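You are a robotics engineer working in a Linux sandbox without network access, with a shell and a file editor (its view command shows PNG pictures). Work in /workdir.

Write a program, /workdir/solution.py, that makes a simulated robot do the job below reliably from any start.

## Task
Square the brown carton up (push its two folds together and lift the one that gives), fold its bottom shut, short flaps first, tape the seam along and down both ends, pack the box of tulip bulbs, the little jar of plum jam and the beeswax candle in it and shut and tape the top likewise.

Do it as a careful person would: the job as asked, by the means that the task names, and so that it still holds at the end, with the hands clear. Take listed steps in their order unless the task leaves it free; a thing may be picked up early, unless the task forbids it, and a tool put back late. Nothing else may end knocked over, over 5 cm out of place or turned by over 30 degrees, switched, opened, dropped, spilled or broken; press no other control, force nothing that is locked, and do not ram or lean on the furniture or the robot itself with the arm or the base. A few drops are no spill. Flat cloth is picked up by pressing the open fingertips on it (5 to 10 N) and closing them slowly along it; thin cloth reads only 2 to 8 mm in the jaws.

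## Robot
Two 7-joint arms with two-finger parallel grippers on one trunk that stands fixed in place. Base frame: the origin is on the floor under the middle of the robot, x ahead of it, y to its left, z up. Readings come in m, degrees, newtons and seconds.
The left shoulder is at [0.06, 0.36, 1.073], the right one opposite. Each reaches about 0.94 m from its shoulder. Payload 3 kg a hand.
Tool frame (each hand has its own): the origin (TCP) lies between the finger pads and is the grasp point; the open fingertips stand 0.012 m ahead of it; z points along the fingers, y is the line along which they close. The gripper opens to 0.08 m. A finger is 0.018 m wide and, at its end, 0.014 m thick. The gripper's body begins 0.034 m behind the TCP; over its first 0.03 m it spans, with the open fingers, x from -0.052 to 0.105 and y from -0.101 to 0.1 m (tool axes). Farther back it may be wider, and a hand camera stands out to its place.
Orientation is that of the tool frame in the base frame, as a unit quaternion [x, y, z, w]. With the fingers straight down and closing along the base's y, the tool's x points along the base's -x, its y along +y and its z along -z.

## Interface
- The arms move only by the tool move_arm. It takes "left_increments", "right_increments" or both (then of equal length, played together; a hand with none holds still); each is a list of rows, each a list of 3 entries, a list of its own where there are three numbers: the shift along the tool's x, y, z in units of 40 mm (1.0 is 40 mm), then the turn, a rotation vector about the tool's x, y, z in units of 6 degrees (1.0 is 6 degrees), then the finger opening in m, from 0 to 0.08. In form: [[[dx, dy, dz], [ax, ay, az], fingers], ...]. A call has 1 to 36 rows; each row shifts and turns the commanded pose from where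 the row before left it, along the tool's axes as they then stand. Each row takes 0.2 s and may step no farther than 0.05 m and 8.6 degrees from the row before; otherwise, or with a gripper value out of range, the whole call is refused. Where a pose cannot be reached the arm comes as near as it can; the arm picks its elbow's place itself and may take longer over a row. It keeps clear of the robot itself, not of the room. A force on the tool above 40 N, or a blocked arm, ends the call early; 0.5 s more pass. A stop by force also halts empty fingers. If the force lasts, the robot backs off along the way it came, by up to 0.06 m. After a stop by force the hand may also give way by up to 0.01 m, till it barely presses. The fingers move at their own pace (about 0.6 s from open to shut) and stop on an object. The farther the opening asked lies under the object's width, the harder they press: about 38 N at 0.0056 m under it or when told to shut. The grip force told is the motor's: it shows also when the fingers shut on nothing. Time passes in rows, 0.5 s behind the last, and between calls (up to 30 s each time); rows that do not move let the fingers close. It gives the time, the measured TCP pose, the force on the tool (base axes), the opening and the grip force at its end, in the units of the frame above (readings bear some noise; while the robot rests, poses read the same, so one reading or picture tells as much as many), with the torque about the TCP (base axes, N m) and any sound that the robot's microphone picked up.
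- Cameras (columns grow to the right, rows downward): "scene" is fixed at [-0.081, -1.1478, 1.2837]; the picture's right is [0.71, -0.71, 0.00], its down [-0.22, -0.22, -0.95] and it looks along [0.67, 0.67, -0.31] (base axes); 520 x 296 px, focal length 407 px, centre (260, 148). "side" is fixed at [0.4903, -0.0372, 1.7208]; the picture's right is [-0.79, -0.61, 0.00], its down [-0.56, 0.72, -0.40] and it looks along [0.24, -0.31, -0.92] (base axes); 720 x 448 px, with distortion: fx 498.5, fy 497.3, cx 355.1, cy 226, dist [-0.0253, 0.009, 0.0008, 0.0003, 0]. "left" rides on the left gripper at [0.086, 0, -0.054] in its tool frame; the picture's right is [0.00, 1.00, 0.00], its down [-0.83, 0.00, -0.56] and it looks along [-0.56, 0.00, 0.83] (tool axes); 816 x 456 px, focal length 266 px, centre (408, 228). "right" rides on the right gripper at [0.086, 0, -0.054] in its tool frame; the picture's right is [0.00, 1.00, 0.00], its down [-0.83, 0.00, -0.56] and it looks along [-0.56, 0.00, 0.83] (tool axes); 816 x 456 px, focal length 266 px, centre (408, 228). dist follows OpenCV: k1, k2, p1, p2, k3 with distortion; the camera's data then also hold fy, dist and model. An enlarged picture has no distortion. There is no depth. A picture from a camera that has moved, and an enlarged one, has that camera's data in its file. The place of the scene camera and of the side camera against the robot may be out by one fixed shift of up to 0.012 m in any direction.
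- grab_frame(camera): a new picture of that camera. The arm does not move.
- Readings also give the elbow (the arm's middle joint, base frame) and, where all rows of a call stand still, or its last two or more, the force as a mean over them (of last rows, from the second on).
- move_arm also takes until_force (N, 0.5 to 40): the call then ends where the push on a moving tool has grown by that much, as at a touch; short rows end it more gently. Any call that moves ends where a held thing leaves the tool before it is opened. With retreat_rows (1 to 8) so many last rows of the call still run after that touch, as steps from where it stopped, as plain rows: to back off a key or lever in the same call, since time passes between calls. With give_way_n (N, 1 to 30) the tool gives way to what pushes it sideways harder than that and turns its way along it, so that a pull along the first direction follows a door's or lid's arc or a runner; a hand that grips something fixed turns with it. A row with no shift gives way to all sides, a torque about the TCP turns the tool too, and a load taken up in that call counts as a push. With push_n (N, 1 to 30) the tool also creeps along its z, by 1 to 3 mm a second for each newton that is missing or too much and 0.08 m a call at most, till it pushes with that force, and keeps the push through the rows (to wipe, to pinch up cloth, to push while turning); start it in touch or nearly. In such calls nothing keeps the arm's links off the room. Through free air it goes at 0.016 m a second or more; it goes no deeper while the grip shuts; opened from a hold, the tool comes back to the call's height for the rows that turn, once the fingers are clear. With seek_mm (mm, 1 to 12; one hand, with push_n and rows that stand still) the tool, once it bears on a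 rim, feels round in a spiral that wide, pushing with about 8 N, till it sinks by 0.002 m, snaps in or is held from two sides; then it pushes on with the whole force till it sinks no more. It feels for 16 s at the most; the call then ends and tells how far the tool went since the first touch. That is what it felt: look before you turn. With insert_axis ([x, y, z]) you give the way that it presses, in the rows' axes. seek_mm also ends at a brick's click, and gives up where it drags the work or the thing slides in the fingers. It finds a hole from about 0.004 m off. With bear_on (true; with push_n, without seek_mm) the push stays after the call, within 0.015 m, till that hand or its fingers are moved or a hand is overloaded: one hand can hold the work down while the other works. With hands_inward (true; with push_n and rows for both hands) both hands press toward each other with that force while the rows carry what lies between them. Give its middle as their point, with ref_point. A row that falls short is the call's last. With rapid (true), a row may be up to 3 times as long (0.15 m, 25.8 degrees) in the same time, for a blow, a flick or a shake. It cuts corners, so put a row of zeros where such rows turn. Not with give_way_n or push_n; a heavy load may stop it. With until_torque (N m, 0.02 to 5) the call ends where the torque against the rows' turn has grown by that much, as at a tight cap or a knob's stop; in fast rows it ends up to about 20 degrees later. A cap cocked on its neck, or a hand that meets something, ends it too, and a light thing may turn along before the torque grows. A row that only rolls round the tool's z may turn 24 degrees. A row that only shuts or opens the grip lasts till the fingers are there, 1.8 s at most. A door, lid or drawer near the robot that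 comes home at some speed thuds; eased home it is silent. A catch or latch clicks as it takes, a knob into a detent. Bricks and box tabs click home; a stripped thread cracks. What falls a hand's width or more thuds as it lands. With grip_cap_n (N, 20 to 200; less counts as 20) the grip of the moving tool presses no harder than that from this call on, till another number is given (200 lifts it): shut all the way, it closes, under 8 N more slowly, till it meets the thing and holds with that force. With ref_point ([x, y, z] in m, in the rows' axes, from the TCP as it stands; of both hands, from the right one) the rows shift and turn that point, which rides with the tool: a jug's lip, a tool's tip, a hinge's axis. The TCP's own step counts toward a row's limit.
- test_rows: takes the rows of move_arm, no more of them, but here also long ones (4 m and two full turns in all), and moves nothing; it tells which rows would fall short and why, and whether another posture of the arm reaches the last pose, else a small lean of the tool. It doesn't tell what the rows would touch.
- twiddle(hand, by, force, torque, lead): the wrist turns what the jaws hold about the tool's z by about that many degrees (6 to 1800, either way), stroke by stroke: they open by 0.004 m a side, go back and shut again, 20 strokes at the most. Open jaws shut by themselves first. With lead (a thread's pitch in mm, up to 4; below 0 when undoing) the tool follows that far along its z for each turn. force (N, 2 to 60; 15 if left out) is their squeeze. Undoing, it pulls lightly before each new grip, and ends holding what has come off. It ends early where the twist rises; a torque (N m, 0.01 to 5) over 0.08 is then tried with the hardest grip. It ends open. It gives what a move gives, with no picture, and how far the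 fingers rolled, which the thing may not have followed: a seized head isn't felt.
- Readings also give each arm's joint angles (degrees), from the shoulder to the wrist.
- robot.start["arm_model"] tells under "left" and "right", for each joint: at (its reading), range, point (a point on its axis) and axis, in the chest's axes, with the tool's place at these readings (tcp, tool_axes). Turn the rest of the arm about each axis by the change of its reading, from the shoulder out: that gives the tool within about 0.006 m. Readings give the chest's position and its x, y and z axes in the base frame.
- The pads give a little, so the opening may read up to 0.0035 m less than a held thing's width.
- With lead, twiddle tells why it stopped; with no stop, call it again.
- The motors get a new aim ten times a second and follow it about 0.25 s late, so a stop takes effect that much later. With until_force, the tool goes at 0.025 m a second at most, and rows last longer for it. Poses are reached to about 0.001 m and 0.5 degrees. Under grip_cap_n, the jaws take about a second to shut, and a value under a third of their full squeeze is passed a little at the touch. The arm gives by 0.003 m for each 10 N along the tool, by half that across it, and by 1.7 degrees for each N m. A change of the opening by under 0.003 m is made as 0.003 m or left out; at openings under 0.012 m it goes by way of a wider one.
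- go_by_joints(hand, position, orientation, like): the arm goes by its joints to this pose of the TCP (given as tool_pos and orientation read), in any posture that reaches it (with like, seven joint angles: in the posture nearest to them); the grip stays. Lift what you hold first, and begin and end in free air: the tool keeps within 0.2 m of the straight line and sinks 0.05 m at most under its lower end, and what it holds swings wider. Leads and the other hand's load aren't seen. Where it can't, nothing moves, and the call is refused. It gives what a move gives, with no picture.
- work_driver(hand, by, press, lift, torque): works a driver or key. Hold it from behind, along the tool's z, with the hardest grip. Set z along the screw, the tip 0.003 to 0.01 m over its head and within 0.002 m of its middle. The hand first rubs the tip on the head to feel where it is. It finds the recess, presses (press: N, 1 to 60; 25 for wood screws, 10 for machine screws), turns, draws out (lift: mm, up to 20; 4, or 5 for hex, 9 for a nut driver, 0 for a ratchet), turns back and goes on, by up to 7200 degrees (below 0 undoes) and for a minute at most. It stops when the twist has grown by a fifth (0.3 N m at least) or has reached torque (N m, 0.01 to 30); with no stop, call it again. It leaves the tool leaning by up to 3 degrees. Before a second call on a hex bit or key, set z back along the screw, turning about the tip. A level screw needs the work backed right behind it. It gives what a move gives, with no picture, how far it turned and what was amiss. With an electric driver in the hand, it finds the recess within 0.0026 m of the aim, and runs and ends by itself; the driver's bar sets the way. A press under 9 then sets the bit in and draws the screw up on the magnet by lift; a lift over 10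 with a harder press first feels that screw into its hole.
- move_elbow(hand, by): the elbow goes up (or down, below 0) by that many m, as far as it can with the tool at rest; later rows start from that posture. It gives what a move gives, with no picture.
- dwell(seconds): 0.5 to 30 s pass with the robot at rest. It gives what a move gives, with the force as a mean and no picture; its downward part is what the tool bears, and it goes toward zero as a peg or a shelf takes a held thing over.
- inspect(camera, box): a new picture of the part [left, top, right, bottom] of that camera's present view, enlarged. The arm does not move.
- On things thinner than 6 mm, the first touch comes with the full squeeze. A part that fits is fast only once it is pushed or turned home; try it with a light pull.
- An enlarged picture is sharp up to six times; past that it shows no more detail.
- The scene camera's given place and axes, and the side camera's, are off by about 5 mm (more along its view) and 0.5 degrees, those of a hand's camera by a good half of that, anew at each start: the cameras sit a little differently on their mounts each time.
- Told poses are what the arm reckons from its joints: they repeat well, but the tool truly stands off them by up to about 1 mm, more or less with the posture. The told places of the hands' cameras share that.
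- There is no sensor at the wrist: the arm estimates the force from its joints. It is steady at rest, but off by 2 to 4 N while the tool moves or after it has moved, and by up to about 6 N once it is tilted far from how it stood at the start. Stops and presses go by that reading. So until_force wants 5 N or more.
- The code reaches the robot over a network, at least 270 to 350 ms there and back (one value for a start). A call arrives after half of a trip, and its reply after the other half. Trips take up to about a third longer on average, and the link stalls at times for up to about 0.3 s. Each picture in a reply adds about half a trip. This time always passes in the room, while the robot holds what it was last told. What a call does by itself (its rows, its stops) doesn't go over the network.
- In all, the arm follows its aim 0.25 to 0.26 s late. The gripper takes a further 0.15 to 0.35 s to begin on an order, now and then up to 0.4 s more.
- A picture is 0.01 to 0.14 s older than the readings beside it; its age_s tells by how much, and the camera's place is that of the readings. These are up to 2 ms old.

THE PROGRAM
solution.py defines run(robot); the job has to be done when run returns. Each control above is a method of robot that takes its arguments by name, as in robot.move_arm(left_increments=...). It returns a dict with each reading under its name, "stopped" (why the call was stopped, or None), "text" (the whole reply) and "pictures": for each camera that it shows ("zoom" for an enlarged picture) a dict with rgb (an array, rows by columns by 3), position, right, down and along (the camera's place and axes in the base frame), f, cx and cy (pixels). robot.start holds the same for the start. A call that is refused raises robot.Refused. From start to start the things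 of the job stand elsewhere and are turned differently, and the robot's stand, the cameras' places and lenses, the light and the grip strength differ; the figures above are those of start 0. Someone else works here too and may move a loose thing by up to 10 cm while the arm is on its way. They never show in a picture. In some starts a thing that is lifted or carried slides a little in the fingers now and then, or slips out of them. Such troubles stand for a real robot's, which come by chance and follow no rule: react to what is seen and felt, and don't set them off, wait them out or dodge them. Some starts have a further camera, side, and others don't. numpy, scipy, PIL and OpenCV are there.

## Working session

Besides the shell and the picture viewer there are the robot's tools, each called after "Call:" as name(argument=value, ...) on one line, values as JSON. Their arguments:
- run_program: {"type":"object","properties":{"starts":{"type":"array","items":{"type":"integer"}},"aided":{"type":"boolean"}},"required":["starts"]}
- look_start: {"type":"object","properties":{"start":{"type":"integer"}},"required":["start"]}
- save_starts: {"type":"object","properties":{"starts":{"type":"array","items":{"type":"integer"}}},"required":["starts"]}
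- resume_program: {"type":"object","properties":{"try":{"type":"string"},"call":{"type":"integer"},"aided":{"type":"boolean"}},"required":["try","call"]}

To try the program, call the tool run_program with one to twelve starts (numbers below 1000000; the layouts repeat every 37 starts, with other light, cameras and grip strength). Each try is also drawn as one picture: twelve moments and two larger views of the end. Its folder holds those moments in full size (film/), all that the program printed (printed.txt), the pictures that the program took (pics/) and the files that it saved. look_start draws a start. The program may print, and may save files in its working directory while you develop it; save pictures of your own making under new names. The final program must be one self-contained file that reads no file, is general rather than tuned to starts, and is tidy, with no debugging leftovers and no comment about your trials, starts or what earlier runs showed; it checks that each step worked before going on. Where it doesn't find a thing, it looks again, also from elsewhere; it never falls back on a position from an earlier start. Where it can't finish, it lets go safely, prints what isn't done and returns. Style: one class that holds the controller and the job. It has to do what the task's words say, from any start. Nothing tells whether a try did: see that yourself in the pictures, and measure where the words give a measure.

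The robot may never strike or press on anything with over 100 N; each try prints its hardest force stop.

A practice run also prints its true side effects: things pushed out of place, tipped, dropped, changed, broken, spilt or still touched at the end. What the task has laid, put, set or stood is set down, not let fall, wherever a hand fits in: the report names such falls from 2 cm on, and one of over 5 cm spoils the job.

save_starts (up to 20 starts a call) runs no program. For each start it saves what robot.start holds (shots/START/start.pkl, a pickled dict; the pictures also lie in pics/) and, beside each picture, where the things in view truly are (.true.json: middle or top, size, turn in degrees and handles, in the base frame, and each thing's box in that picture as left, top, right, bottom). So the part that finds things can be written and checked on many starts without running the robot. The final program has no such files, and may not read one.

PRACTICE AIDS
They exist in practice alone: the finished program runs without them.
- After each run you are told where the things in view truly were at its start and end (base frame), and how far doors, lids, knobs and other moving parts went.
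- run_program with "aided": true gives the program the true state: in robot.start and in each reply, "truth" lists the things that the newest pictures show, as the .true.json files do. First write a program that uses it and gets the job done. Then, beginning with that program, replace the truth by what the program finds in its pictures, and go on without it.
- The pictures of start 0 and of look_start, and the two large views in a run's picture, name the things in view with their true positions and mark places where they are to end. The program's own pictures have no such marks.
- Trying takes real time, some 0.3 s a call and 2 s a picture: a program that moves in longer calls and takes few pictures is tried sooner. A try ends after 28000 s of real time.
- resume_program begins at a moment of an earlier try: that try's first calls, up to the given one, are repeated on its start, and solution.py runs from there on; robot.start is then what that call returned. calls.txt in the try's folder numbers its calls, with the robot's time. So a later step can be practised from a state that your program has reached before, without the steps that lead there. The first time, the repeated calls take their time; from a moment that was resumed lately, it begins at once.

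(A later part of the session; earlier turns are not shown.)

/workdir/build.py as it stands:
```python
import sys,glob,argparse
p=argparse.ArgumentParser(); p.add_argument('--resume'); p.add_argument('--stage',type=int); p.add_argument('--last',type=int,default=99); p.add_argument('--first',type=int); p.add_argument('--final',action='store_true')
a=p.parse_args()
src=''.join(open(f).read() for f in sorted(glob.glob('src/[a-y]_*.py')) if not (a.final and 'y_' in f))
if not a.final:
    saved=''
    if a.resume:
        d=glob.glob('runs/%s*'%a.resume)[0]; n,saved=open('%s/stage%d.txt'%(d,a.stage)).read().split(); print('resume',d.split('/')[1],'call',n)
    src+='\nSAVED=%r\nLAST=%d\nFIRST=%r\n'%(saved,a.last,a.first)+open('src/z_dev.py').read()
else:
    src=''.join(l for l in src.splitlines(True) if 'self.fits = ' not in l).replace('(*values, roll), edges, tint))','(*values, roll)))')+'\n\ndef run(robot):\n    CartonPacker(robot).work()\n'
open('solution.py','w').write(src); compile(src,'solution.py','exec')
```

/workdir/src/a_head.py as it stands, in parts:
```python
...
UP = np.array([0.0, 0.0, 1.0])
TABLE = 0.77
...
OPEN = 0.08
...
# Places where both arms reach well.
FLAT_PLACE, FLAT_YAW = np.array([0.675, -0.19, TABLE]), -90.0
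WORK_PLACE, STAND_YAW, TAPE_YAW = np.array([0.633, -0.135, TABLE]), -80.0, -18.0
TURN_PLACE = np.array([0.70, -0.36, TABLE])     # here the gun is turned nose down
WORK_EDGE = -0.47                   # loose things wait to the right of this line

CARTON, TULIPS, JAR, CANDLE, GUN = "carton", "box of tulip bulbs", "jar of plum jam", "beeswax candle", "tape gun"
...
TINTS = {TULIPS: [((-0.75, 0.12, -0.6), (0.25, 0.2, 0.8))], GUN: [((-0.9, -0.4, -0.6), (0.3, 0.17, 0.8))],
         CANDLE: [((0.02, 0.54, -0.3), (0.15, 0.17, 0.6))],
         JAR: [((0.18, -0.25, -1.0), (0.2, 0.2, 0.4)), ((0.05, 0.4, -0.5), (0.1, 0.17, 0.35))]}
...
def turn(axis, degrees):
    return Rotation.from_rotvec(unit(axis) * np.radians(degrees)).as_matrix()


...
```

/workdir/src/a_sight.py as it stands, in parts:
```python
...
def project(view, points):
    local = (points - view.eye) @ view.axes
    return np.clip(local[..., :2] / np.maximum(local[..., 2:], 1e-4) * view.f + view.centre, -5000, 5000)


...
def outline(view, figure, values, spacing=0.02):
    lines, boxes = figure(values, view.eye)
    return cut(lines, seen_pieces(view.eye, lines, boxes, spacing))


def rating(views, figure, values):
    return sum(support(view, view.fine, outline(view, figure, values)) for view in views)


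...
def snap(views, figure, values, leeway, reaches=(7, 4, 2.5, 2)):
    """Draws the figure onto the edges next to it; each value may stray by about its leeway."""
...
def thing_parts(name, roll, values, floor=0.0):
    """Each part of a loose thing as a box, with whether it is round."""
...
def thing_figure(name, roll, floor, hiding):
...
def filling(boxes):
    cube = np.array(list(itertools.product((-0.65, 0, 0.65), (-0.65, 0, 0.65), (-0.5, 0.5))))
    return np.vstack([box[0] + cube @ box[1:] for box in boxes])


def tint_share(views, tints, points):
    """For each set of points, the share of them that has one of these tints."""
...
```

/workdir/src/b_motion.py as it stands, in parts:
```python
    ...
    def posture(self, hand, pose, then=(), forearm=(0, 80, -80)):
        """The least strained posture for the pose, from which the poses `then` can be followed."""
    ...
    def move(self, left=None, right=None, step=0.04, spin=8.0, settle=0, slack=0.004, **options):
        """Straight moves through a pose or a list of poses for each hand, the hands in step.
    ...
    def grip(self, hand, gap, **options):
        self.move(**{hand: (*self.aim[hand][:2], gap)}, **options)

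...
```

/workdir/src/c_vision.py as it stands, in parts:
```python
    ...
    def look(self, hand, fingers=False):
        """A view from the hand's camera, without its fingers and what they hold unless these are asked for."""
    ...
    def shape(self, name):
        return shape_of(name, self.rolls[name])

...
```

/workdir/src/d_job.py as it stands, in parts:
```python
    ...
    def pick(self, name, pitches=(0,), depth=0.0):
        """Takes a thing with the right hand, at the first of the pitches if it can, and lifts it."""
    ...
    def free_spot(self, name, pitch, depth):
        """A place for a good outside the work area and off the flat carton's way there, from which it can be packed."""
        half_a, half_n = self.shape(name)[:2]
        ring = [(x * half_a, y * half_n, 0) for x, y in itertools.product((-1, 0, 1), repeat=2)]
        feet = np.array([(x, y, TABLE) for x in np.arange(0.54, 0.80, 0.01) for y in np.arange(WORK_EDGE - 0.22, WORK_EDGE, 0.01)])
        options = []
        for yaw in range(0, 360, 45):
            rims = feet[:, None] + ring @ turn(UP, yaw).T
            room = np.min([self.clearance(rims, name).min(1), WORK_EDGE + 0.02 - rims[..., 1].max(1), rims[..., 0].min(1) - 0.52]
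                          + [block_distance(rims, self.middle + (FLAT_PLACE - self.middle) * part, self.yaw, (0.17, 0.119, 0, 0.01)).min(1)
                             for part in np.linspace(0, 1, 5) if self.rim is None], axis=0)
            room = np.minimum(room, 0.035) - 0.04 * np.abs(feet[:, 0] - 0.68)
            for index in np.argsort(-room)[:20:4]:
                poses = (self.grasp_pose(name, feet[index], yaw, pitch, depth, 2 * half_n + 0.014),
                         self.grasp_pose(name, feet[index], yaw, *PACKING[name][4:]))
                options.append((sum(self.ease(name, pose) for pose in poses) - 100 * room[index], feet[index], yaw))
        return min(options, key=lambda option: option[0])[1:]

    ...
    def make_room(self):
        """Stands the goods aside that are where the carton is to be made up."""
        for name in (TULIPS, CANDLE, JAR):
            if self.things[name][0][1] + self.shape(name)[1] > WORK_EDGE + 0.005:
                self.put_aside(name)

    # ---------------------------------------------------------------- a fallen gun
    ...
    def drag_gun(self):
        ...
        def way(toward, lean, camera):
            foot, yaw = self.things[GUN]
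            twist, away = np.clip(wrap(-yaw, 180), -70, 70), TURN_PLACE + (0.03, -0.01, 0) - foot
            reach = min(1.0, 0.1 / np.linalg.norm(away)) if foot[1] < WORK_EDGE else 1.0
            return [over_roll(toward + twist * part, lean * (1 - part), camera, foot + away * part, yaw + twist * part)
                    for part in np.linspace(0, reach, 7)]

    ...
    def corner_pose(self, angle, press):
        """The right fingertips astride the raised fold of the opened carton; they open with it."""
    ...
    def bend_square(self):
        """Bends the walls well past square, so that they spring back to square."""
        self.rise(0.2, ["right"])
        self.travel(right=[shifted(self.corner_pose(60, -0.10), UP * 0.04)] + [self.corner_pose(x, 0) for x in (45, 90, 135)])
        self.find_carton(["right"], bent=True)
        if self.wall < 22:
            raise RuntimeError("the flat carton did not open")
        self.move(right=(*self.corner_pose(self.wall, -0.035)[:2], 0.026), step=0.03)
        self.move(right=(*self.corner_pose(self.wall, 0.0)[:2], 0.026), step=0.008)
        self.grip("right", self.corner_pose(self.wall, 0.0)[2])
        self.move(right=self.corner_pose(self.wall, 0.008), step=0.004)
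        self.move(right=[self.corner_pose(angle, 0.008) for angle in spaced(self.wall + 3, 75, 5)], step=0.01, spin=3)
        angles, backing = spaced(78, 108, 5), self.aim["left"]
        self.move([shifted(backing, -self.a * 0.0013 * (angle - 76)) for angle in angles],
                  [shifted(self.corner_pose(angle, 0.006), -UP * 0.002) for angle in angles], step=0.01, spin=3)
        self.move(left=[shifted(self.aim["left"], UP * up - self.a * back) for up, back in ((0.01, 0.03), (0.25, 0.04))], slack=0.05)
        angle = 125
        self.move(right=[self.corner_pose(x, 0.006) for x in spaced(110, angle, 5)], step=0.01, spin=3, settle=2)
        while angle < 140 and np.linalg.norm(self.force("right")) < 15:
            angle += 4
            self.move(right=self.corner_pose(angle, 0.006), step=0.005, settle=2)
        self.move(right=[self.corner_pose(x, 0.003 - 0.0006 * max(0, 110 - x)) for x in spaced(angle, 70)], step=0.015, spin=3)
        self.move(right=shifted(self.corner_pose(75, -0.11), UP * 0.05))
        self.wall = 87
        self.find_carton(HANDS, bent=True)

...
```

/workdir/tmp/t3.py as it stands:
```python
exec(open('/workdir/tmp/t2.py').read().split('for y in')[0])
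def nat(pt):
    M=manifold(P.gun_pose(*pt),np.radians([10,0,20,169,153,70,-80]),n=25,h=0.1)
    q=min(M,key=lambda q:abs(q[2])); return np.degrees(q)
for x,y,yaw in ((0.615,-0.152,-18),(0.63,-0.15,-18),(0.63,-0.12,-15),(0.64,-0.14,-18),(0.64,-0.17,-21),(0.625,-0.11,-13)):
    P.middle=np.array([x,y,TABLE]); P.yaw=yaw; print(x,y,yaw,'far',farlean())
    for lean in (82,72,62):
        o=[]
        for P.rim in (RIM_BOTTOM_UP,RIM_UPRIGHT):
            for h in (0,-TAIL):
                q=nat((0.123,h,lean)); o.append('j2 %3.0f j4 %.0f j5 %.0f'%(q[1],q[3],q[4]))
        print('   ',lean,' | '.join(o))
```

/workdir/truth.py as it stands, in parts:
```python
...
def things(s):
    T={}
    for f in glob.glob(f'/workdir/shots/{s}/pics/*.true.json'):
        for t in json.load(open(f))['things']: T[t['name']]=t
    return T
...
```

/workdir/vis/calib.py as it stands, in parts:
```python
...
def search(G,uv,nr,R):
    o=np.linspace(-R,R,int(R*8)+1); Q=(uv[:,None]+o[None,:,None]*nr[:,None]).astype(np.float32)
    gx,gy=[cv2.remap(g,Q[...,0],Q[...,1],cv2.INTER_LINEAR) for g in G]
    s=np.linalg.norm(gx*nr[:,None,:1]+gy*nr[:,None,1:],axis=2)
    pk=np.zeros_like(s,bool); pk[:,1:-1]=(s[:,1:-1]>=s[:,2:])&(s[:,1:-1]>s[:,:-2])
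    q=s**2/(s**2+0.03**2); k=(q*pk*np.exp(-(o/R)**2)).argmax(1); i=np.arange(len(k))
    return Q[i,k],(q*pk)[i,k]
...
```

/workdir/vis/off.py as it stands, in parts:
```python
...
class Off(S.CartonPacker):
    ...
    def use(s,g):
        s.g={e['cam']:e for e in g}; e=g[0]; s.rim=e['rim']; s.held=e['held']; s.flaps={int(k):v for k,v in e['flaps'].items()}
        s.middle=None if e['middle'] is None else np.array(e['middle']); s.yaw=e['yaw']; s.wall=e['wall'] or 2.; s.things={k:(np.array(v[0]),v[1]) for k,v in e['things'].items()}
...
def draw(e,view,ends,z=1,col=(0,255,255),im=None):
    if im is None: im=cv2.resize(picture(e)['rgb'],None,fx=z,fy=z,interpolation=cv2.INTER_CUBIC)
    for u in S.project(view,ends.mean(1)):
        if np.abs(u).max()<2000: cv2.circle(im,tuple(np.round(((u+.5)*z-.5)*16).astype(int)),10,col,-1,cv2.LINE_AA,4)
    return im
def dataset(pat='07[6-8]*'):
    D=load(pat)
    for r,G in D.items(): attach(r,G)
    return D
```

```bash
cd /workdir && python3 - <<'E'
def sub(p,*pairs):
    s=open(p).read()
    for a,b in pairs:
        assert s.count(a)==1,(a,s.count(a)); s=s.replace(a,b)
    open(p,'w').write(s)
open('tmp/sub.py','w').write('''def sub(p,*pairs):
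    s=open(p).read()
    for a,b in pairs:
        assert s.count(a)==1,(a,s.count(a)); s=s.replace(a,b)
    open(p,'w').write(s)
''')
sub('src/a_head.py',("np.array([0.675, -0.19, TABLE]), -90.0","np.array([0.675, -0.18, TABLE]), -90.0"),
 ("WORK_EDGE = -0.47                   # loose things wait to the right of this line","WORK_EDGE = -0.425                  # loose things wait to the right of this line, by their height at least"))
sub('src/d_job.py',
 ("np.arange(WORK_EDGE - 0.22, WORK_EDGE, 0.01)])","np.arange(-0.69, WORK_EDGE - height, 0.01)])"),
 ("half_a, half_n = self.shape(name)[:2]\n        ring","half_a, half_n, _, height = self.shape(name)\n        ring"),
 ("WORK_EDGE + 0.02 - rims[..., 1].max(1)","WORK_EDGE - height + 0.02 - rims[..., 1].max(1)"),
 ('''        for name in (TULIPS, CANDLE, JAR):
            if self.things[name][0][1] + self.shape(name)[1] > WORK_EDGE + 0.005:
''','''        for name in (TULIPS, CANDLE, JAR):
            _, half_n, _, height = self.shape(name)
            if self.things[name][0][1] + half_n > WORK_EDGE - height:
'''),
 ("if foot[1] < WORK_EDGE else 1.0","if foot[1] < WORK_EDGE - 0.05 else 1.0"),
 ("self.corner_pose(self.wall, -0.035)[:2], 0.026), step=0.03)","self.corner_pose(self.wall, -0.02)[:2], 0.026), step=0.025)"))
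E
grep -n "WORK_EDGE" src/*.py | cut -c1-140; ./fl 089_start30 3 3 200 | tail -22; ./fl 089_start32 3 2 200 | tail; ./fl 089_start25 1 2 200 | tail -5
```

```text
src/a_head.py:39:WORK_EDGE = -0.425                  # loose things wait to the right of this line, by their height at least
src/d_job.py:87:        feet = np.array([(x, y, TABLE) for x in np.arange(0.54, 0.80, 0.01) for y in np.arange(-0.69, WORK_EDGE - height, 0.
src/d_job.py:91:            room = np.min([self.clearance(rims, name).min(1), WORK_EDGE - height + 0.02 - rims[..., 1].max(1), rims[..., 0].
src/d_job.py:109:            if self.things[name][0][1] + half_n > WORK_EDGE - height:
src/d_job.py:145:            reach = min(1.0, 0.1 / np.linalg.norm(away)) if foot[1] < WORK_EDGE - 0.05 else 1.0
== runs/089_start30 === end 438 G:G37
#8 t29 travel>swing |R p(609 -12 924) F(1 0 0) g79.9
#9 t-1 find_thing>fit_near
SEE box of tulip bulbs (608 -13) -90.7 tip0 e0.61 t0.41 ERR(0.0 -0.2) -0.7 tilt0 z21 cpu1.0
JUMP box of tulip bulbs [0.608, -0.013, 0.791] -90.0 [0.588, -0.063, 0.791] -89.0 0
--
#70 t-1 bend_square>find_carton
SEE carton True best0 q0.42 L2596 (677 -193) -89.8 w33 [] ERR(-0.7 -0.2) -0.1 w0.8 [] cpu0.3
#71 t171 square_up>bend_square |R p(676 -373 866) F(-1 -1 1) g26.1 STOP row 5 (right hand): the force on the tool passed its limit at 40 N (the reading
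FAILED (see printed) [2.3, 53.6, 29.3, 95.1, 10.9, 25.2, -80.5] [-11.6, 38.1, -3.5, 100.3, 57.7, 74.2, -48.7]
--
#414 t1035 lay_tape>leave_carton |R p(695 -692 883) F(-0 1 -6) g22.1 HELD(-27 17 12)t1 G37 T(0.29 0.29 -0.08)
#415 t1037 travel>swing |R p(691 -693 885) F(-0 1 -6) g22.1 HELD(-28 18 11)t1 G37 T(0.24 0.25 -0.01)
#416 t1039 stand_down>set_down |R p(691 -693 831) F(1 0 -1) g0.0 STOP row 4 (right hand): the held thing left the toole HELD(-22 18 40)t0 G28 T(0.15 0.15 -0.16)
FAILED (see printed) [-18.6, 37.5, 40.0, 88.7, 10.3, 62.4, -96.8] [-33.4, 41.7, 5.5, 98.8, 14.8, 26.5, -48.4]
== runs/089_start32 === end 434 G:G22
#323 t824 put_straight>carry |L p(621 -31 836) F(-0 2 -1) g49.9 |R p(624 -228 836) F(2 -1 -2) g49.9
#324 t826 put_straight>carry |L p(622 -41 836) F(-2 13 1) g50.1 |R p(624 -216 836) F(2 -11 0) g50.1
#325 t827 put_straight>carry |L p(622 -41 846) F(-1 9 -4) g50.1 |R p(624 -216 846) F(1 -9 -2) g50.2
JUMP box of tulip bulbs [0.669, -0.123, 0.808] -60.0 [0.68, -0.144, 0.809] -78.0 1
JUMP little jar of plum jam [0.564, -0.101, 0.821] 83.0 [0.588, -0.089, 0.821] 65.0 0
== runs/089_start25 === end 416 G:G22
#333 t826 put_straight>carry |L p(648 -42 846) F(-2 8 -3) g50.2 |R p(604 -211 847) F(-3 -9 -5) g49.9
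JUMP box of tulip bulbs [0.673, -0.136, 0.809] 104.0 [0.68, -0.146, 0.808] 101.0 0
JUMP little jar of plum jam [0.585, -0.086, 0.822] 80.0 [0.596, -0.092, 0.821] 76.0 0
```

```bash
cd /workdir && for s in 32 25; do grep -v "   err\|t-1 " runs/089_start$s/log.txt | sed -n '/stage 14/,/put_straight/p' | sed 's/ cpu.*//' | awk '{print}' | grep -v "^SEE carton" | sed 's/ g[0-9.]*//g;s/ t90//;s/ 820)/)/' | cut -c1-170 | tail -19; echo; done
```

```text
#301 t763 travel>swing |L p(618 4 1037) F(-1 1 0) |R p(625 -256 1037) F(1 1 -1) >> (626 -198) y-179.0 w87 t[51 43 -59 -59]
=== stage 15 fold the long top flaps call 303 real 966
#304 t769 travel>swing |L p(604 -64 1014) F(-1 1 1) |R p(648 -314 956) F(1 1 -1) >> (626 -198) y-179.0 w87 t[51 43 -59 -59]
#305 t770 approach>travel |L p(604 -80 1013) F(-1 1 -0) |R p(650 -299 956) F(1 -1 0) >> (626 -198) y-179.0 w87 t[51 43 -59 -59]
#308 t775 fold_longs>hold_shorts |L p(607 -80 953) F(-0 1 -1) >> (626 -198) y-179.0 w87 t[51 43 -59 -59]
#309 t780 fold_longs>hold_shorts |L p(620 -81 877) F(-1 1 5) >> (627 -198) y-179.0 w87 t[92 92 -59 -59]
#310 t781 travel>swing |R p(649 -300 956) F(1 0 0) >> (627 -198) y-179.0 w87 t[92 92 -59 -59]
#311 t783 fold_longs>fold |R p(649 -285 898) F(0 0 -0) >> (627 -198) y-179.0 w87 t[92 92 -59 -59]
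#312 t790 fold_longs>fold |R p(648 -164 884) F(1 5 10) >> (627 -198) y-179.0 w87 t[92 92 90 -59]
#313 t794 attempt>fold_longs |L p(620 -20 1005) F(-0 -0 -0) >> (627 -199) y-179.0 w87 t[90 90 90 -59]
#314 t796 travel>swing |L p(593 43 956) F(-1 0 -0) >> (627 -199) y-179.0 w87 t[90 90 90 -59]
#315 t798 fold_longs>fold |L p(594 30 898) F(0 1 -0) >> (627 -199) y-179.0 w87 t[90 90 90 -59]
#316 t805 fold_longs>fold |L p(596 -92 884) F(-1 -4 9) >> (627 -199) y-179.0 w87 t[90 90 90 90]
#317 t808 attempt>fold_longs |L p(595 -39 989) F(-1 3 -1) |R p(648 -218 990) F(1 0 -1) >> (627 -199) y-179.0 w87 t[88 88 44 36]
#318 t809 view_carton>travel |L p(595 -3 990) F(-0 0 -0) |R p(648 -253 991) F(1 1 -1) >> (627 -199) y-179.0 w87 t[88 88 44 36]
#319 t812 travel>swing |L p(619 3 1039) F(-0 1 -0) |R p(624 -258 1039) F(1 1 -1) >> (627 -199) y-179.0 w87 t[88 88 44 36]
=== stage 16 tape the top call 321 real 1021
#322 t822 travel>swing |L p(620 9 976) F(0 1 -0) |R p(624 -265 976) F(1 -0 -1) >> (627 -199) y-179.0 w87 t[88 88 44 36]
#323 t824 put_straight>carry |L p(621 -31 836) F(-0 2 -1) |R p(624 -228 836) F(2 -1 -2) >> (627 -199) y-179.0 w87 t[88 88 44 36]

#309 t763 view_carton>travel |L p(558 -4 978) F(-2 -3 -1) |R p(704 -254 978) F(-2 -0 -1) >> (613 -199) y163.0 w87 t[51 46 -60 -59]
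#310 t767 travel>swing |L p(669 -4 1038) F(-0 -1 0) |R p(595 -255 1038) F(-1 -1 -3) >> (613 -199) y163.0 w87 t[51 46 -60 -59]
=== stage 15 fold the long top flaps call 312 real 956
#313 t772 travel>swing |L p(629 -79 1014) F(-1 -1 -1) |R p(605 -302 954) F(1 -1 -1) >> (613 -199) y163.0 w87 t[51 46 -60 -59]
#316 t776 fold_longs>hold_shorts |L p(636 -81 949) F(-1 -2 1) >> (613 -199) y163.0 w87 t[51 46 -60 -59]
#317 t781 fold_longs>hold_shorts |L p(646 -84 877) F(2 -1 6) >> (611 -196) y165.0 w87 t[92 92 -59 -59]
#318 t783 travel>swing |R p(606 -303 955) F(0 -1 -2) >> (611 -196) y165.0 w87 t[93 92 -59 -59]
#319 t784 fold_longs>fold |R p(609 -288 897) F(-1 0 -1) >> (610 -196) y165.0 w87 t[93 92 -59 -59]
#320 t792 fold_longs>fold |R p(643 -173 884) F(-2 5 11) >> (610 -196) y165.0 w87 t[92 92 90 -59]
#321 t794 attempt>fold_longs |L p(661 -27 1005) F(-1 -1 -2) >> (610 -196) y165.0 w87 t[90 90 90 -59]
#322 t797 travel>swing |L p(656 43 955) F(0 -2 -1) >> (610 -196) y165.0 w87 t[90 90 90 -59]
#323 t798 fold_longs>fold |L p(653 29 898) F(-1 -0 2) >> (610 -196) y165.0 w87 t[90 90 90 -59]
#324 t806 fold_longs>fold |L p(617 -88 885) F(-2 -7 10) >> (610 -197) y165.0 w87 t[90 90 90 90]
#325 t809 attempt>fold_longs |L p(633 -36 990) F(-1 -2 -2) |R p(628 -224 990) F(-0 -1 -2) >> (610 -197) y165.0 w87 t[88 88 44 36]
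#326 t810 view_carton>travel |L p(633 -5 989) F(-2 -2 -1) |R p(628 -255 990) F(-1 -0 -3) >> (610 -197) y165.0 w87 t[88 88 44 36]
#327 t812 travel>swing |L p(668 -6 1039) F(-1 -1 0) |R p(593 -255 1039) F(-1 0 -2) >> (610 -197) y165.0 w87 t[88 88 44 36]
=== stage 16 tape the top call 329 real 1011
#330 t821 travel>swing |L p(660 6 975) F(-4 -4 0) |R p(590 -259 976) F(-1 1 -3) >> (610 -197) y165.0 w87 t[88 88 44 36]
#331 t823 put_straight>carry |L p(651 -31 837) F(-4 -1 1) |R p(601 -223 836) F(-1 -1 -2) >> (610 -197) y165.0 w87 t[88 88 44 36]
```

```bash
cd /workdir && grep -v "   err\|t-1 " runs/089_start32/log.txt | sed -n '/stage 9/,/stage 15/p' | grep ">>\|===" | sed 's/ cpu.*//' | sed 's/ g[0-9.]*//g;s/ t90//;s/ 820)/)/' | awk '{ match($0,/ y-?[0-9.]+ /); y=substr($0,RSTART,RLENGTH); if (y!=p || /===/) print; p=y }' | cut -c1-190 | tail -22
```

```text
=== stage 9 turn the carton over call 194 real 677
#195 t518 travel>swing |L p(669 -10 1020) F(0 2 -2) |R p(591 -274 1020) F(0 -0 0) >> (607 -210 889) y-16.0 w87 b[90 90 90 90]
#199 t532 turn_over>carry |L p(658 -54 929) F(2 12 -2) |R p(606 -219 930) F(-2 -11 1) >> (622 -209 926) y162.0 w87 b[90 90 90 90]
=== stage 10 spread the top flaps call 206 real 720
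#207 t554 travel>swing |L p(648 -11 1034) F(0 0 -2) |R p(618 -261 1033) F(0 -0 0) >> (614 -205) y162.0 w87 t[0 -0 1 1]
#221 t585 spread_top>sweep |L p(483 -83 867) F(-4 4 13) |R p(782 -188 865) F(0 -2 4) >> (624 -200) y180.0 w87 t[-106 -116 -59 -65]
#222 t588 spread_top>sweep |L p(507 -90 957) F(-0 1 -1) |R p(758 -180 956) F(0 0 -1) >> (625 -199) y-179.0 w87 t[-56 -61 -59 -59]
=== stage 11 pack the box of tulip bulbs call 227 real 769
#228 t600 travel>swing |L p(617 131 1010) F(2 0 0) >> (625 -199) y-179.0 w87 t[-56 -61 -59 -59]
=== stage 12 pack the jar of plum jam call 248 real 818
#249 t641 travel>swing |L p(617 132 1010) F(-0 0 -1) >> (625 -198) y-179.0 w87 t[-56 -61 -59 -59]
=== stage 13 pack the beeswax candle call 270 real 880
#271 t693 travel>swing |L p(616 133 1010) F(-0 -1 -1) >> (625 -198) y-179.0 w87 t[-56 -61 -59 -59]
=== stage 14 fold the short top flaps call 291 real 931
#292 t741 travel>swing |L p(434 -5 981) F(0 0 0) |R p(807 -255 985) F(0 0 -1) >> (625 -198) y-179.0 w87 t[-56 -61 -59 -59]
=== stage 15 fold the long top flaps call 303 real 966
```

```bash
cd /workdir && for d in runs/089_start*; do echo $d $(grep -v "   err\|t-1 " $d/log.txt | sed -n '/stage 10/,/stage 11/p' | grep "spread_top>sweep" | sed -n '4,5p' | sed 's/ cpu.*//;s/ g[0-9.]*//g;s/ t90//;s/ 820)/)/;s/spread_top>sweep//;s/^#[0-9]* t[0-9]*//' | tr '\n' '@' | sed 's/@/\n      /'); done | cut -c1-260; grep -A2 "^#221" runs/089_start32/log.txt | tail -2
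```

```text
runs/089_start19 |L p(563 -110 936) F(1 1 2) |R p(709 -156 933) F(-0 1 0) >> (616 -204) y162.0 w87 t[0 -0 -59 -59] |L p(486 -84 862) F(3 -0 6) |R p(785 -182 864) F(1 2 4) >> (620 -197) y164.0 w87 t[-107 -110 -59 -59]@
runs/089_start25 |L p(558 -112 937) F(-1 -1 -0) |R p(707 -159 933) F(-1 -1 0) >> (613 -205) y162.0 w87 t[0 -0 -60 -59] |L p(483 -86 863) F(-0 -2 3) |R p(782 -185 863) F(-3 -0 2) >> (615 -199) y164.0 w87 t[-109 -110 -59 -59]@
runs/089_start27 |L p(561 -109 937) F(1 1 0) |R p(707 -158 934) F(0 1 3) >> (613 -204) y162.0 w87 t[0 -0 -60 -58] |L p(485 -82 863) F(2 -2 6) |R p(783 -185 864) F(-3 2 7) >> (618 -198) y163.0 w87 t[-109 -108 -60 -58]@
runs/089_start28 |L p(560 -110 937) F(-1 -3 0) |R p(708 -159 934) F(1 -1 -0) >> (613 -204) y162.0 w87 t[0 -0 -60 -60] |L p(484 -84 863) F(2 -2 5) |R p(783 -187 864) F(0 0 4) >> (616 -199) y163.0 w87 t[-108 -109 -60 -60]@
runs/089_start29 |L p(558 -109 938) F(1 1 -1) |R p(707 -158 934) F(-1 0 1) >> (614 -203) y162.0 w87 t[0 0 -60 -59] |L p(482 -83 863) F(2 0 3) |R p(782 -184 864) F(-2 1 5) >> (616 -197) y163.0 w87 t[-109 -108 -60 -58]@
runs/089_start30 |L p(558 -109 937) F(2 1 1) |R p(704 -159 934) F(-1 1 2) >> (611 -203) y161.0 w88 t[0 -0 -60 -58] |L p(483 -81 863) F(1 1 3) |R p(779 -186 864) F(-3 1 4) >> (614 -197) y164.0 w88 t[-109 -109 -60 -58]@
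runs/089_start31 |L p(558 -111 937) F(-0 0 0) |R p(705 -158 934) F(-2 -2 2) >> (612 -204) y162.0 w87 t[0 -0 -59 -59] |L p(482 -85 862) F(-0 -0 4) |R p(780 -184 863) F(0 0 3) >> (616 -196) y164.0 w87 t[-109 -110 -59 -59]@
runs/089_start32 |L p(560 -110 937) F(0 1 0) |R p(707 -159 934) F(1 -0 0) >> (613 -205) y162.0 w87 t[0 -0 -59 -59] |L p(483 -83 867) F(-4 4 13) |R p(782 -188 865) F(0 -2 4) >> (624 -200) y180.0 w87 t[-106 -116 -59 -65]@
   err left [-0.1  1.3  7. ] 1.24 deg [43.2, 23.8, 3.2, 125.2, 4.1, 15.1, 25.7]
   err right [ 0.8 -1.4  3.5] 0.29 deg [12.2, 47.1, -0.9, 79.2, 13.6, 51.9, -158.8]
```

```bash
cd /workdir && python3 - <<'E'
import glob,re
for f in sorted(glob.glob('runs/0[4-9]*/log.txt')):
    L=open(f).read().split('\n'); tp=None; n=0
    for l in L:
        m=re.match(r'#(\d+) t(\d+) (\S+)',l)
        if not m: continue
        if m.group(3).endswith('pick>grip') or m.group(3)=='pick>grip': tp=int(m.group(2))
        if 'left the tool' in l and 'bend_square' not in l:
            print(f[5:-8],m.group(1),m.group(3),'dt',None if tp is None else int(m.group(2))-tp,re.search(r'R p\([^)]*\)',l).group(0),re.search(r'row \d+',l).group(0),(re.search(r'HELD\([^)]*\)(h\([^)]*\))?t\S+',l) or [''])[0])
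E
ls -d runs/0[4-9]* | wc -l
```

```text
057_start3 248 take_gun>rise dt None R p(698 -685 938) row 4 
076_start0 355 travel>swing dt 110 R p(710 -741 1020) row 27 HELD(-9 -15 229)h(81 -11 198)t13
076_start3 317 tape>rise dt 4 R p(711 -684 999) row 4 HELD(41 -77 197)h(104 -147 177)t0
077_start8 27 make_room>pick dt 2 R p(729 -49 884) row 5 HELD(-10 0 87)t0
078_start8 363 lay_tape>rise dt 3 R p(704 -692 1008) row 4 HELD(31 -82 209)h(109 -130 184)t0
080_start8 334 lay_tape>pick dt 2 R p(708 -692 878) row 5 HELD(-6 8 84)h(81 -21 58)t0
080_start8 360 travel>swing dt 19 R p(798 -540 1067) row 11 HELD(58 -53 276)h(139 -103 288)t90
085_start14 14 put_aside>pick dt 2 R p(639 22 886) row 5 HELD(-12 -1 94)t0
085_start14 392 travel>swing dt 130 R p(730 -489 1073) row 17 HELD(-22 62 376)h(38 122 419)t175
085_start18 238 pack>pick dt 2 R p(604 -511 890) row 5 HELD(-37 -0 92)t0
087_start20 27 put_aside>pick dt 1 R p(733 -47 900) row 5 HELD(-7 11 103)t0
088_start23 160 recover_gun>flip_gun dt None R p(600 -287 951) row 11 
089_start19 278 pack>pick dt 2 R p(690 -592 908) row 5 HELD(-25 -2 101)t0
089_start30 416 stand_down>set_down dt 125 R p(691 -693 831) row 4 HELD(-22 18 40)h(69 0 12)t0
089_start30 418 let_go>grip dt 126 R p(690 -692 831) row 1 HELD(-22 18 40)h(68 -0 12)t0
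089_start32 347 travel>swing dt 4 R p(711 -618 888) row 4 HELD(12 -28 88)h(99 -58 65)t0
88
```

```bash
cd /workdir && cat > src/y_probe.py <<'E'

    _steps = steps

    def steps(self):
        def tipper(name):
            done = []
            def step():
                if done:
                    return
                self.pick(name, (-8,), 0.02)
                done.append(1)
                p, R, _ = self.aim["right"]
                if name == TULIPS:
                    options = [turn(R[:, 0], s * 55) @ R for s in (1, -1)]
                    R2 = min(options, key=lambda r: self.posture("right", (p, r, 0))[0]); h = 0.10
                else:
                    R2 = max([turn(R[:, 1], s * 62) @ R for s in (1, -1)], key=lambda r: r[2, 0]); h = 0.065
                self.held = None
                self.move(right=[(p + UP * 0.04, R2, 0.0), (np.r_[p[:2], TABLE + h], R2, 0.0)], step=0.02, slack=0.05)
                self.grip("right", OPEN, settle=5)
                raise RuntimeError("staged tip")
            return step
        S = self._steps()
        return [("tip", tipper(TULIPS)), S[11], ("tip", tipper(JAR)), S[12], ("tip", tipper(CANDLE))] + S[13:16]
E
python3 build.py --resume 089_start27 --stage 11 --first 0
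```

```text
resume 089_start27 call 233
```

Call:
resume_program(try="089_start27", call=233, aided=true)

```text
start 27: the program ran to its end; ended at 1021 s after 178 calls; force stops 1, the hardest at 40 N; side effects: none; picture: runs/090_start27/film.png
truly, at the start (base frame, m): brown carton middle [0.707, -0.248, 0.772], turned -74.0 degrees; box of tulip bulbs middle [0.606, -0.055, 0.791], turned 58.0 degrees; brown carton inside top [0.667, -0.26, 0.843], turned -74.0 degrees; little jar of plum jam middle [0.68, -0.533, 0.804], turned -74.0 degrees; beeswax candle middle [0.702, -0.03, 0.797], turned -68.0 degrees; brown carton front bottom flap middle [0.627, -0.271, 0.772], turned to 0.0 degrees (shut 90.0, open 0.0); brown carton left bottom flap middle [0.622, -0.241, 0.778], turned to 0.0 degrees (shut 90.0, open 0.0); brown carton back bottom flap middle [0.666, -0.406, 0.781], turned to 0.0 degrees (shut 90.0, open 0.0); brown carton right bottom flap middle [0.678, -0.433, 0.774], turned to -0.0 degrees (shut 90.0, open 0.0); brown carton left wall middle [0.699, -0.219, 0.778], turned to 2.0 degrees (shut 90.0, open 0.0); light swift arm middle [0.602, -0.475, 0.679], turned -90.0 degrees; brown carton back wall middle [0.746, -0.382, 0.781], turned to 178.0 degrees (shut 90.0, open 0.0); brown carton left top flap middle [0.776, -0.197, 0.778], turned to 0.0 degrees (shut 90.0, open 0.0)
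truly, at the end (base frame, m): brown carton middle [0.616, -0.197, 0.82], turned 163.0 degrees; box of tulip bulbs middle [0.684, -0.136, 0.803], turned -78.0 degrees; brown carton inside top [0.637, -0.129, 0.778], turned 163.0 degrees; little jar of plum jam middle [0.593, -0.079, 0.804], turned -127.0 degrees; beeswax candle middle [0.587, -0.143, 0.801], turned -87.0 degrees; brown carton front top flap middle [0.623, -0.174, 0.894], turned to 43.6 degrees (shut 90.0, open 0.0); light swift arm middle [0.602, -0.475, 0.679], turned -90.0 degrees; brown carton left top flap middle [0.697, -0.148, 0.865], turned to 88.4 degrees (shut 90.0, open 0.0); brown carton right top flap middle [0.571, -0.107, 0.865], turned to 88.3 degrees (shut 90.0, open 0.0)
truly, parts that move: brown carton front bottom flap turns from 90 (shut) to 0 (open) degrees: 0 at the start, -0.2 to 90.5 on the way, 90 at the end; brown carton left bottom flap turns from 90 (shut) to 0 (open) degrees: 0 at the start, 0 to 130 on the way, 89.7 at the end; brown carton back bottom flap turns from 90 (shut) to 0 (open) degrees: 0 at the start, -4.3 to 90.3 on the way, 90 at the end; brown carton right bottom flap turns from 90 (shut) to 0 (open) degrees: -0 at the start, -0 to 133.6 on the way, 89.7 at the end; brown carton left wall turns from 90 (shut) to 0 (open) degrees: 2 at the start, 2 to 135 on the way, 87.3 at the end; brown carton back wall turns from 90 (shut) to 0 (open) degrees: 178 at the start, 45 to 178 on the way, 92.7 at the end; brown carton left top flap turns from 90 (shut) to 0 (open) degrees: 0 at the start, -108.8 to 101.8 on the way, 88.4 at the end; brown carton front top flap turns from 90 (shut) to 0 (open) degrees: 0 at the start, -113.3 to 90.4 on the way, 43.6 at the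 end
Trying to tip: stopped in row 10 (right hand): the force on the tool passed its limit at 40 N (the readings are from after the stop); the commanded pose is now the measured one
Trying to tip: staged tip
Trying to tip: staged tip
```

```bash
cd /workdir && ./lc 090_start27 . 400 190 | grep -E "===|SEE (box|jar|bees)|set_down|FAILED|pick>grip|STOP|put_aside" | sed 's/ T(.*//' | head -70
```

```text
=== stage 0 tip call 233 real 0
SEE box of tulip bulbs (590 -600) 180.4 tip0 e0.66 t0.53 ERR(0.8 -0.5) 0.4 tilt0 z21
SEE box of tulip bulbs (590 -600) 180.3 tip0 e0.67 t0.50 ERR(0.6 -0.3) 0.3 tilt0 z21
#239 t629 pick>grip |R p(588 -601 804) F(0 2 1) g51.0
#241 t634 attempt>step |R p(589 -602 881) F(-2 -2 0) g51.0 STOP row 10 force on the tool passed its limit at 40 N (the readin
FAILED (see printed) [20.9, 33.2, 13.7, 76.7, -7.8, 71.0, -73.0] [-27.3, 38.9, -13.1, 95.9, 49.5, 88.8, -65.7]
SEE box of tulip bulbs (595 -549) -4.7 tip90 e0.40 t0.56 ERR(0.4 -1.4) 1.3 tilt90 z26
SEE beeswax candle (592 -694) 0.0 tip0 e0.55 t0.24 ERR(1.6 -1.4) 0.0 tilt0 z27
SEE jar of plum jam (679 -532) 0.0 tip0 e0.40 t0.38 ERR(-1.5 1.1) 0.0 tilt0 z34
=== stage 1 pack the box of tulip bulbs call 253 real 55
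SEE box of tulip bulbs (595 -549) 174.3 tip90 e0.62 t0.86 ERR(0.4 -0.5) 0.3 tilt90 z26
SEE box of tulip bulbs (596 -549) -5.5 tip90 e0.63 t0.84 ERR(0.8 -0.9) 0.5 tilt90 z26
#260 t686 pick>grip |R p(591 -547 817) F(0 1 -1) g41.3
#267 t700 pack>set_down |R p(669 -136 858) F(2 -2 1) g41.3 HELD(-3 0 22)t73 G18
#268 t703 pack>set_down |R p(669 -134 828) F(1 -1 2) g41.3 STOP row 9 touch HELD(-4 1 22)t73 G18
#269 t705 set_down>grip |R p(670 -134 828) F(1 -1 2) g55.2
=== stage 2 tip call 274 real 103
SEE jar of plum jam (681 -533) 0.0 tip0 e0.36 t0.21 ERR(0.9 -0.0) 0.0 tilt0 z34
SEE jar of plum jam (680 -533) 0.0 tip0 e0.37 t0.49 ERR(0.4 -0.1) 0.0 tilt0 z34
#280 t725 pick>grip |R p(680 -534 830) F(0 1 1) g53.0
FAILED (see printed) [34.9, 31.5, -5.6, 78.7, 3.3, 70.0, -77.8] [-1.9, 50.8, -1.7, 81.8, -45.3, 82.2, -42.1]
SEE beeswax candle (592 -695) 0.0 tip0 e0.55 t0.23 ERR(1.6 -1.5) 0.0 tilt0 z27
SEE jar of plum jam NONE BAD true [0.678, -0.537, 0.797] y-30.0 t90
SEE jar of plum jam NONE BAD true [0.678, -0.537, 0.797] y-30.0 t90
SEE jar of plum jam (677 -539) -29.6 tip90 e0.38 t0.34 ERR(-1.3 -1.8) 0.0 tilt90 z27
=== stage 3 pack the jar of plum jam call 301 real 160
SEE jar of plum jam (677 -537) -29.2 tip90 e0.32 t0.34 ERR(-0.5 -0.3) 0.0 tilt90 z27
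SEE jar of plum jam NONE BAD true [0.678, -0.537, 0.797] y-30.0 t90
SEE jar of plum jam (677 -538) -29.1 tip90 e0.31 t0.35 ERR(-1.0 -0.9) 0.0 tilt90 z27
SEE jar of plum jam NONE BAD true [0.678, -0.537, 0.797] y-30.0 t90
SEE jar of plum jam (677 -538) -30.3 tip90 e0.30 t0.34 ERR(-0.8 -0.9) -0.0 tilt90 z27
SEE jar of plum jam NONE BAD true [0.678, -0.537, 0.797] y-30.0 t90
SEE jar of plum jam (677 -538) -30.0 tip90 e0.29 t0.32 ERR(-0.7 -1.2) 0.0 tilt90 z27
SEE jar of plum jam (678 -538) -30.3 tip90 e0.28 t0.29 ERR(-0.4 -0.8) -0.0 tilt90 z27
#323 t808 pick>grip |R p(680 -540 816) F(-1 1 3) g67.8
#331 t830 pack>set_down |R p(604 -96 862) F(-1 1 -1) g67.8 HELD(-2 0 20)t107 G18
#332 t833 pack>set_down |R p(604 -97 828) F(0 1 -2) g67.8 HELD(-3 -0 19)t107 G18
#333 t834 set_down>grip |R p(604 -96 829) F(-1 2 1) g80.0
=== stage 4 tip call 339 real 235
SEE beeswax candle (591 -693) 180.0 tip0 e0.55 t0.67 ERR(0.6 0.3) 0.0 tilt0 z27
SEE beeswax candle (590 -693) 180.0 tip0 e0.52 t0.64 ERR(0.2 -0.3) 0.0 tilt0 z27
#345 t860 pick>grip |R p(590 -694 816) F(-2 1 0) g47.7
FAILED (see printed) [45.2, 32.2, -19.3, 79.3, 11.0, 70.1, -81.3] [-23.9, 41.6, 5.2, 99.2, -61.5, 70.8, -40.9]
SEE beeswax candle (591 -696) -30.0 tip90 e0.51 t0.31 ERR(1.2 -2.0) -0.0 tilt90 z24
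=== stage 5 pack the beeswax candle call 360 real 281
SEE beeswax candle (591 -694) 149.6 tip90 e0.47 t0.45 ERR(1.0 -0.5) -0.0 tilt90 z24
SEE beeswax candle (590 -694) -30.1 tip90 e0.46 t0.33 ERR(-0.4 -0.5) -0.0 tilt90 z24
#367 t913 pick>grip |R p(593 -696 814) F(0 1 2) g53.4
#374 t929 pack>set_down |R p(599 -140 857) F(1 -1 2) g53.4 HELD(-1 -0 21)t73 G18
#375 t932 pack>set_down |R p(600 -141 826) F(-0 -2 5) g53.4 HELD(-1 0 21)t74 G18
#376 t933 set_down>grip |R p(599 -140 826) F(-0 -2 6) g67.4
=== stage 6 fold the short top flaps call 381 real 330
=== stage 7 fold the long top flaps call 393 real 359
=== end 410
```

```bash
cd /workdir/vis && cat off.py | head -60; cat t6.py | head -40; grep -n "NONE" -B3 ../runs/090_start27/log.txt | grep -E "t-1|NONE" | cut -c1-80
```

```text
"""offline harness: the solution's own vision on recorded looks"""
from data import *
import re,time,types
from scipy.spatial.transform import Rotation
src=''.join(open(f).read() for f in sorted(glob.glob('/workdir/src/[a-x]_*.py')))
S=types.ModuleType('S'); exec(compile(src,'src','exec'),S.__dict__)
al=np.array([-0.562,0,0.827]); al/=np.linalg.norm(al); rt=np.array([0,1.,0]); A0=np.column_stack([rt,np.cross(al,rt),al]); CAM=np.array([0.086,0,-0.0543])
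np.set_printoptions(suppress=True,precision=1,linewidth=200)
def attach(run,G):
    """tool pose and gap of each look"""
    last={}; at={}
    for l in open('/workdir/runs/%s/log.txt'%run):
        m=re.match(r'#(\d+)',l)
        if not m: continue
        for h,p,g in re.findall(r'\|([LR]) p\(([^)]*)\) F\([^)]*\) g([-\d.]+)',l): last[h]=(np.array(p.split(),float)/1000,float(g)/1000)
        at[int(m.group(1))]=dict(last)
    for g in G:
        for e in g:
            c=e['camera']; Rt=Rotation.from_matrix(np.column_stack([c[k] for k in('right','down','along')])@A0.T).as_matrix()
            p,gap=at[e['n']].get(e['cam'][0].upper(),(None,0.08)); q=c['position']-Rt@CAM
            if e['tool'][0] is not None: p,gap,Rt=np.array(e['tool'][0]),e['tool'][2],Rotation.from_quat(e['tool'][1]).as_matrix()
            e['lag']=0 if p is None else np.linalg.norm(p-q)
            e['pose']=(q if p is None or e['lag']>0.004 else p,Rt); e['gap']=gap
class Off(S.CartonPacker):
    def __init__(s): s.mount={h:CAM.copy() for h in S.HANDS}; s.held=None; s.things={}; s.rolls=dict.fromkeys(S.SHAPES,0); s.packed=set(); s.rim=None; s.robot=s; s.middle=None; s.wall=2.; s.flaps={}
    def use(s,g):
        s.g={e['cam']:e for e in g}; e=g[0]; s.rim=e['rim']; s.held=e['held']; s.flaps={int(k):v for k,v in e['flaps'].items()}
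        s.middle=None if e['middle'] is None else np.array(e['middle']); s.yaw=e['yaw']; s.wall=e['wall'] or 2.; s.things={k:(np.array(v[0]),v[1]) for k,v in e['things'].items()}
    def grab_frame(s,camera): return {'pictures':{camera:picture(s.g[camera])}}
    def pose(s,h): return s.g[h]['pose']
    def gap(s,h): return s.g[h]['gap']
def draw(e,view,ends,z=1,col=(0,255,255),im=None):
    if im is None: im=cv2.resize(picture(e)['rgb'],None,fx=z,fy=z,interpolation=cv2.INTER_CUBIC)
    for u in S.project(view,ends.mean(1)):
        if np.abs(u).max()<2000: cv2.circle(im,tuple(np.round(((u+.5)*z-.5)*16).astype(int)),10,col,-1,cv2.LINE_AA,4)
    return im
def dataset(pat='07[6-8]*'):
    D=load(pat)
    for r,G in D.items(): attach(r,G)
    return D
exec(open('t3.py').read().split('def rank')[0])
from multiprocessing import Pool
def one(k):
    run,n,views,T=rows[k]; o='%s#%d'%(run[-5:],n)
    for name in (S.TULIPS,S.CANDLE,S.JAR):
        t=T.get(TN[name]); b=Off()
        if not t: continue
        g=T.get('teal tape gun'); b.things={S.GUN:(np.r_[g['centre'][:2],.77],g['yaw'])} if g else {}
        F=b.free_table(); c=np.array(t['centre'][:2])
        t0=time.time(); fit=b.fit_thing(name,views,F); dt=time.time()-t0
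        o+=' | %s '%name[:3]+('%.0fmm r%d e%.2f t%.2f'%(1000*np.linalg.norm(fit[:2]-c),fit[3],*max(b.fits)[2:]) if fit else 'NONE')
        fit=b.fit_thing(name,views,F[np.linalg.norm(F[:,:2]-c,axis=1)>0.08])
        if fit:
            near=min(T,key=lambda k: np.linalg.norm(np.array(T[k].get('centre',[9,9]))[:2]-fit[:2]))
            o+=' FALSE[%s r%d e%.2f t%.2f]'%(near[:8],fit[3],*max(b.fits)[2:])
    return o+' %.1fs'%dt
with Pool(2) as p: print('\n'.join(p.map(one,range(len(rows)))))
109-#294 t-1 attempt>survey
112:SEE jar of plum jam NONE BAD true [0.678, -0.537, 0.797] y-30.0 t90 cpu1.4
116-#296 t-1 attempt>survey
117-#297 t-1 attempt>survey
118:SEE jar of plum jam NONE BAD true [0.678, -0.537, 0.797] y-30.0 t90 cpu1.5
136-#306 t-1 still_there>fit_near
137:SEE jar of plum jam NONE BAD true [0.678, -0.537, 0.797] y-30.0 t90 cpu0.8
145-#311 t-1 still_there>fit_near
146:SEE jar of plum jam NONE BAD true [0.678, -0.537, 0.797] y-30.0 t90 cpu0.8
154-#316 t-1 still_there>fit_near
155:SEE jar of plum jam NONE BAD true [0.678, -0.537, 0.797] y-30.0 t90 cpu0.8
```

```bash
cd /workdir/vis && cat > t_lying.py <<'E'
from off import *
D=dataset('090*'); ims=[]
for run,G in D.items():
  for g in G:
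    e=g[0]
    if not 292<=e['n']<=322 or e['who'][-1] not in('survey','fit_near'): continue
    b=Off(); b.use(g); views=[b.look(x['cam']) for x in g]; fig=S.thing_figure(S.JAR,90,0,())
    v=S.snap(views,fig,np.array([0.678,-0.537,-30.]),np.array([.003,.003,3])); f,l=S.rating(views,fig,v)
    t=S.tint_share(views,S.TINTS[S.JAR],S.filling([x for x,_ in S.thing_parts(S.JAR,90,v)[:2]]))
    print(e['n'],e['who'],np.round(v*[1000,1000,1],1),'e%.2f L%.0f t%.2f'%(f/(l+60),l,t))
    if e['n'] in(293,303,306):
        x=g[-1]; im=draw(x,views[-1],S.outline(views[-1],fig,v,0.01),3); c=(S.project(views[-1],np.array([.678,-.537,.797]))*3).astype(int); r=110 if e['n']<300 else 220
        ims.append(cv2.resize(im[max(0,c[1]-r):c[1]+r,c[0]-r:c[0]+r],(440,440)))
cv2.imwrite('../tmp/v.png',np.hstack(ims)[...,::-1])
E
OMP_NUM_THREADS=1 python3 t_lying.py
```

```text
293 ['attempt', 'survey'] [ 676.8 -535.3  -25.5] e0.25 L688 t0.29
296 ['attempt', 'survey'] [ 679.5 -536.3  -31. ] e0.25 L283 t0.26
299 ['attempt', 'survey'] [ 677.6 -536.8  -29. ] e0.32 L422 t0.35
304 ['find_thing', 'fit_near'] [ 679.2 -536.   -28.2] e0.33 L525 t0.35
306 ['still_there', 'fit_near'] [ 678.3 -537.2  -29.8] e0.19 L817 t0.29
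309 ['find_thing', 'fit_near'] [ 678.9 -536.6  -28.3] e0.32 L525 t0.36
311 ['still_there', 'fit_near'] [ 678.1 -537.3  -30. ] e0.17 L819 t0.29
314 ['find_thing', 'fit_near'] [ 678.8 -536.6  -28.6] e0.31 L522 t0.36
316 ['still_there', 'fit_near'] [ 678.2 -537.2  -29.1] e0.17 L818 t0.29
319 ['find_thing', 'fit_near'] [ 679.2 -536.7  -29. ] e0.32 L525 t0.33
321 ['still_there', 'fit_near'] [ 678.4 -537.4  -29.2] e0.17 L817 t0.29
```

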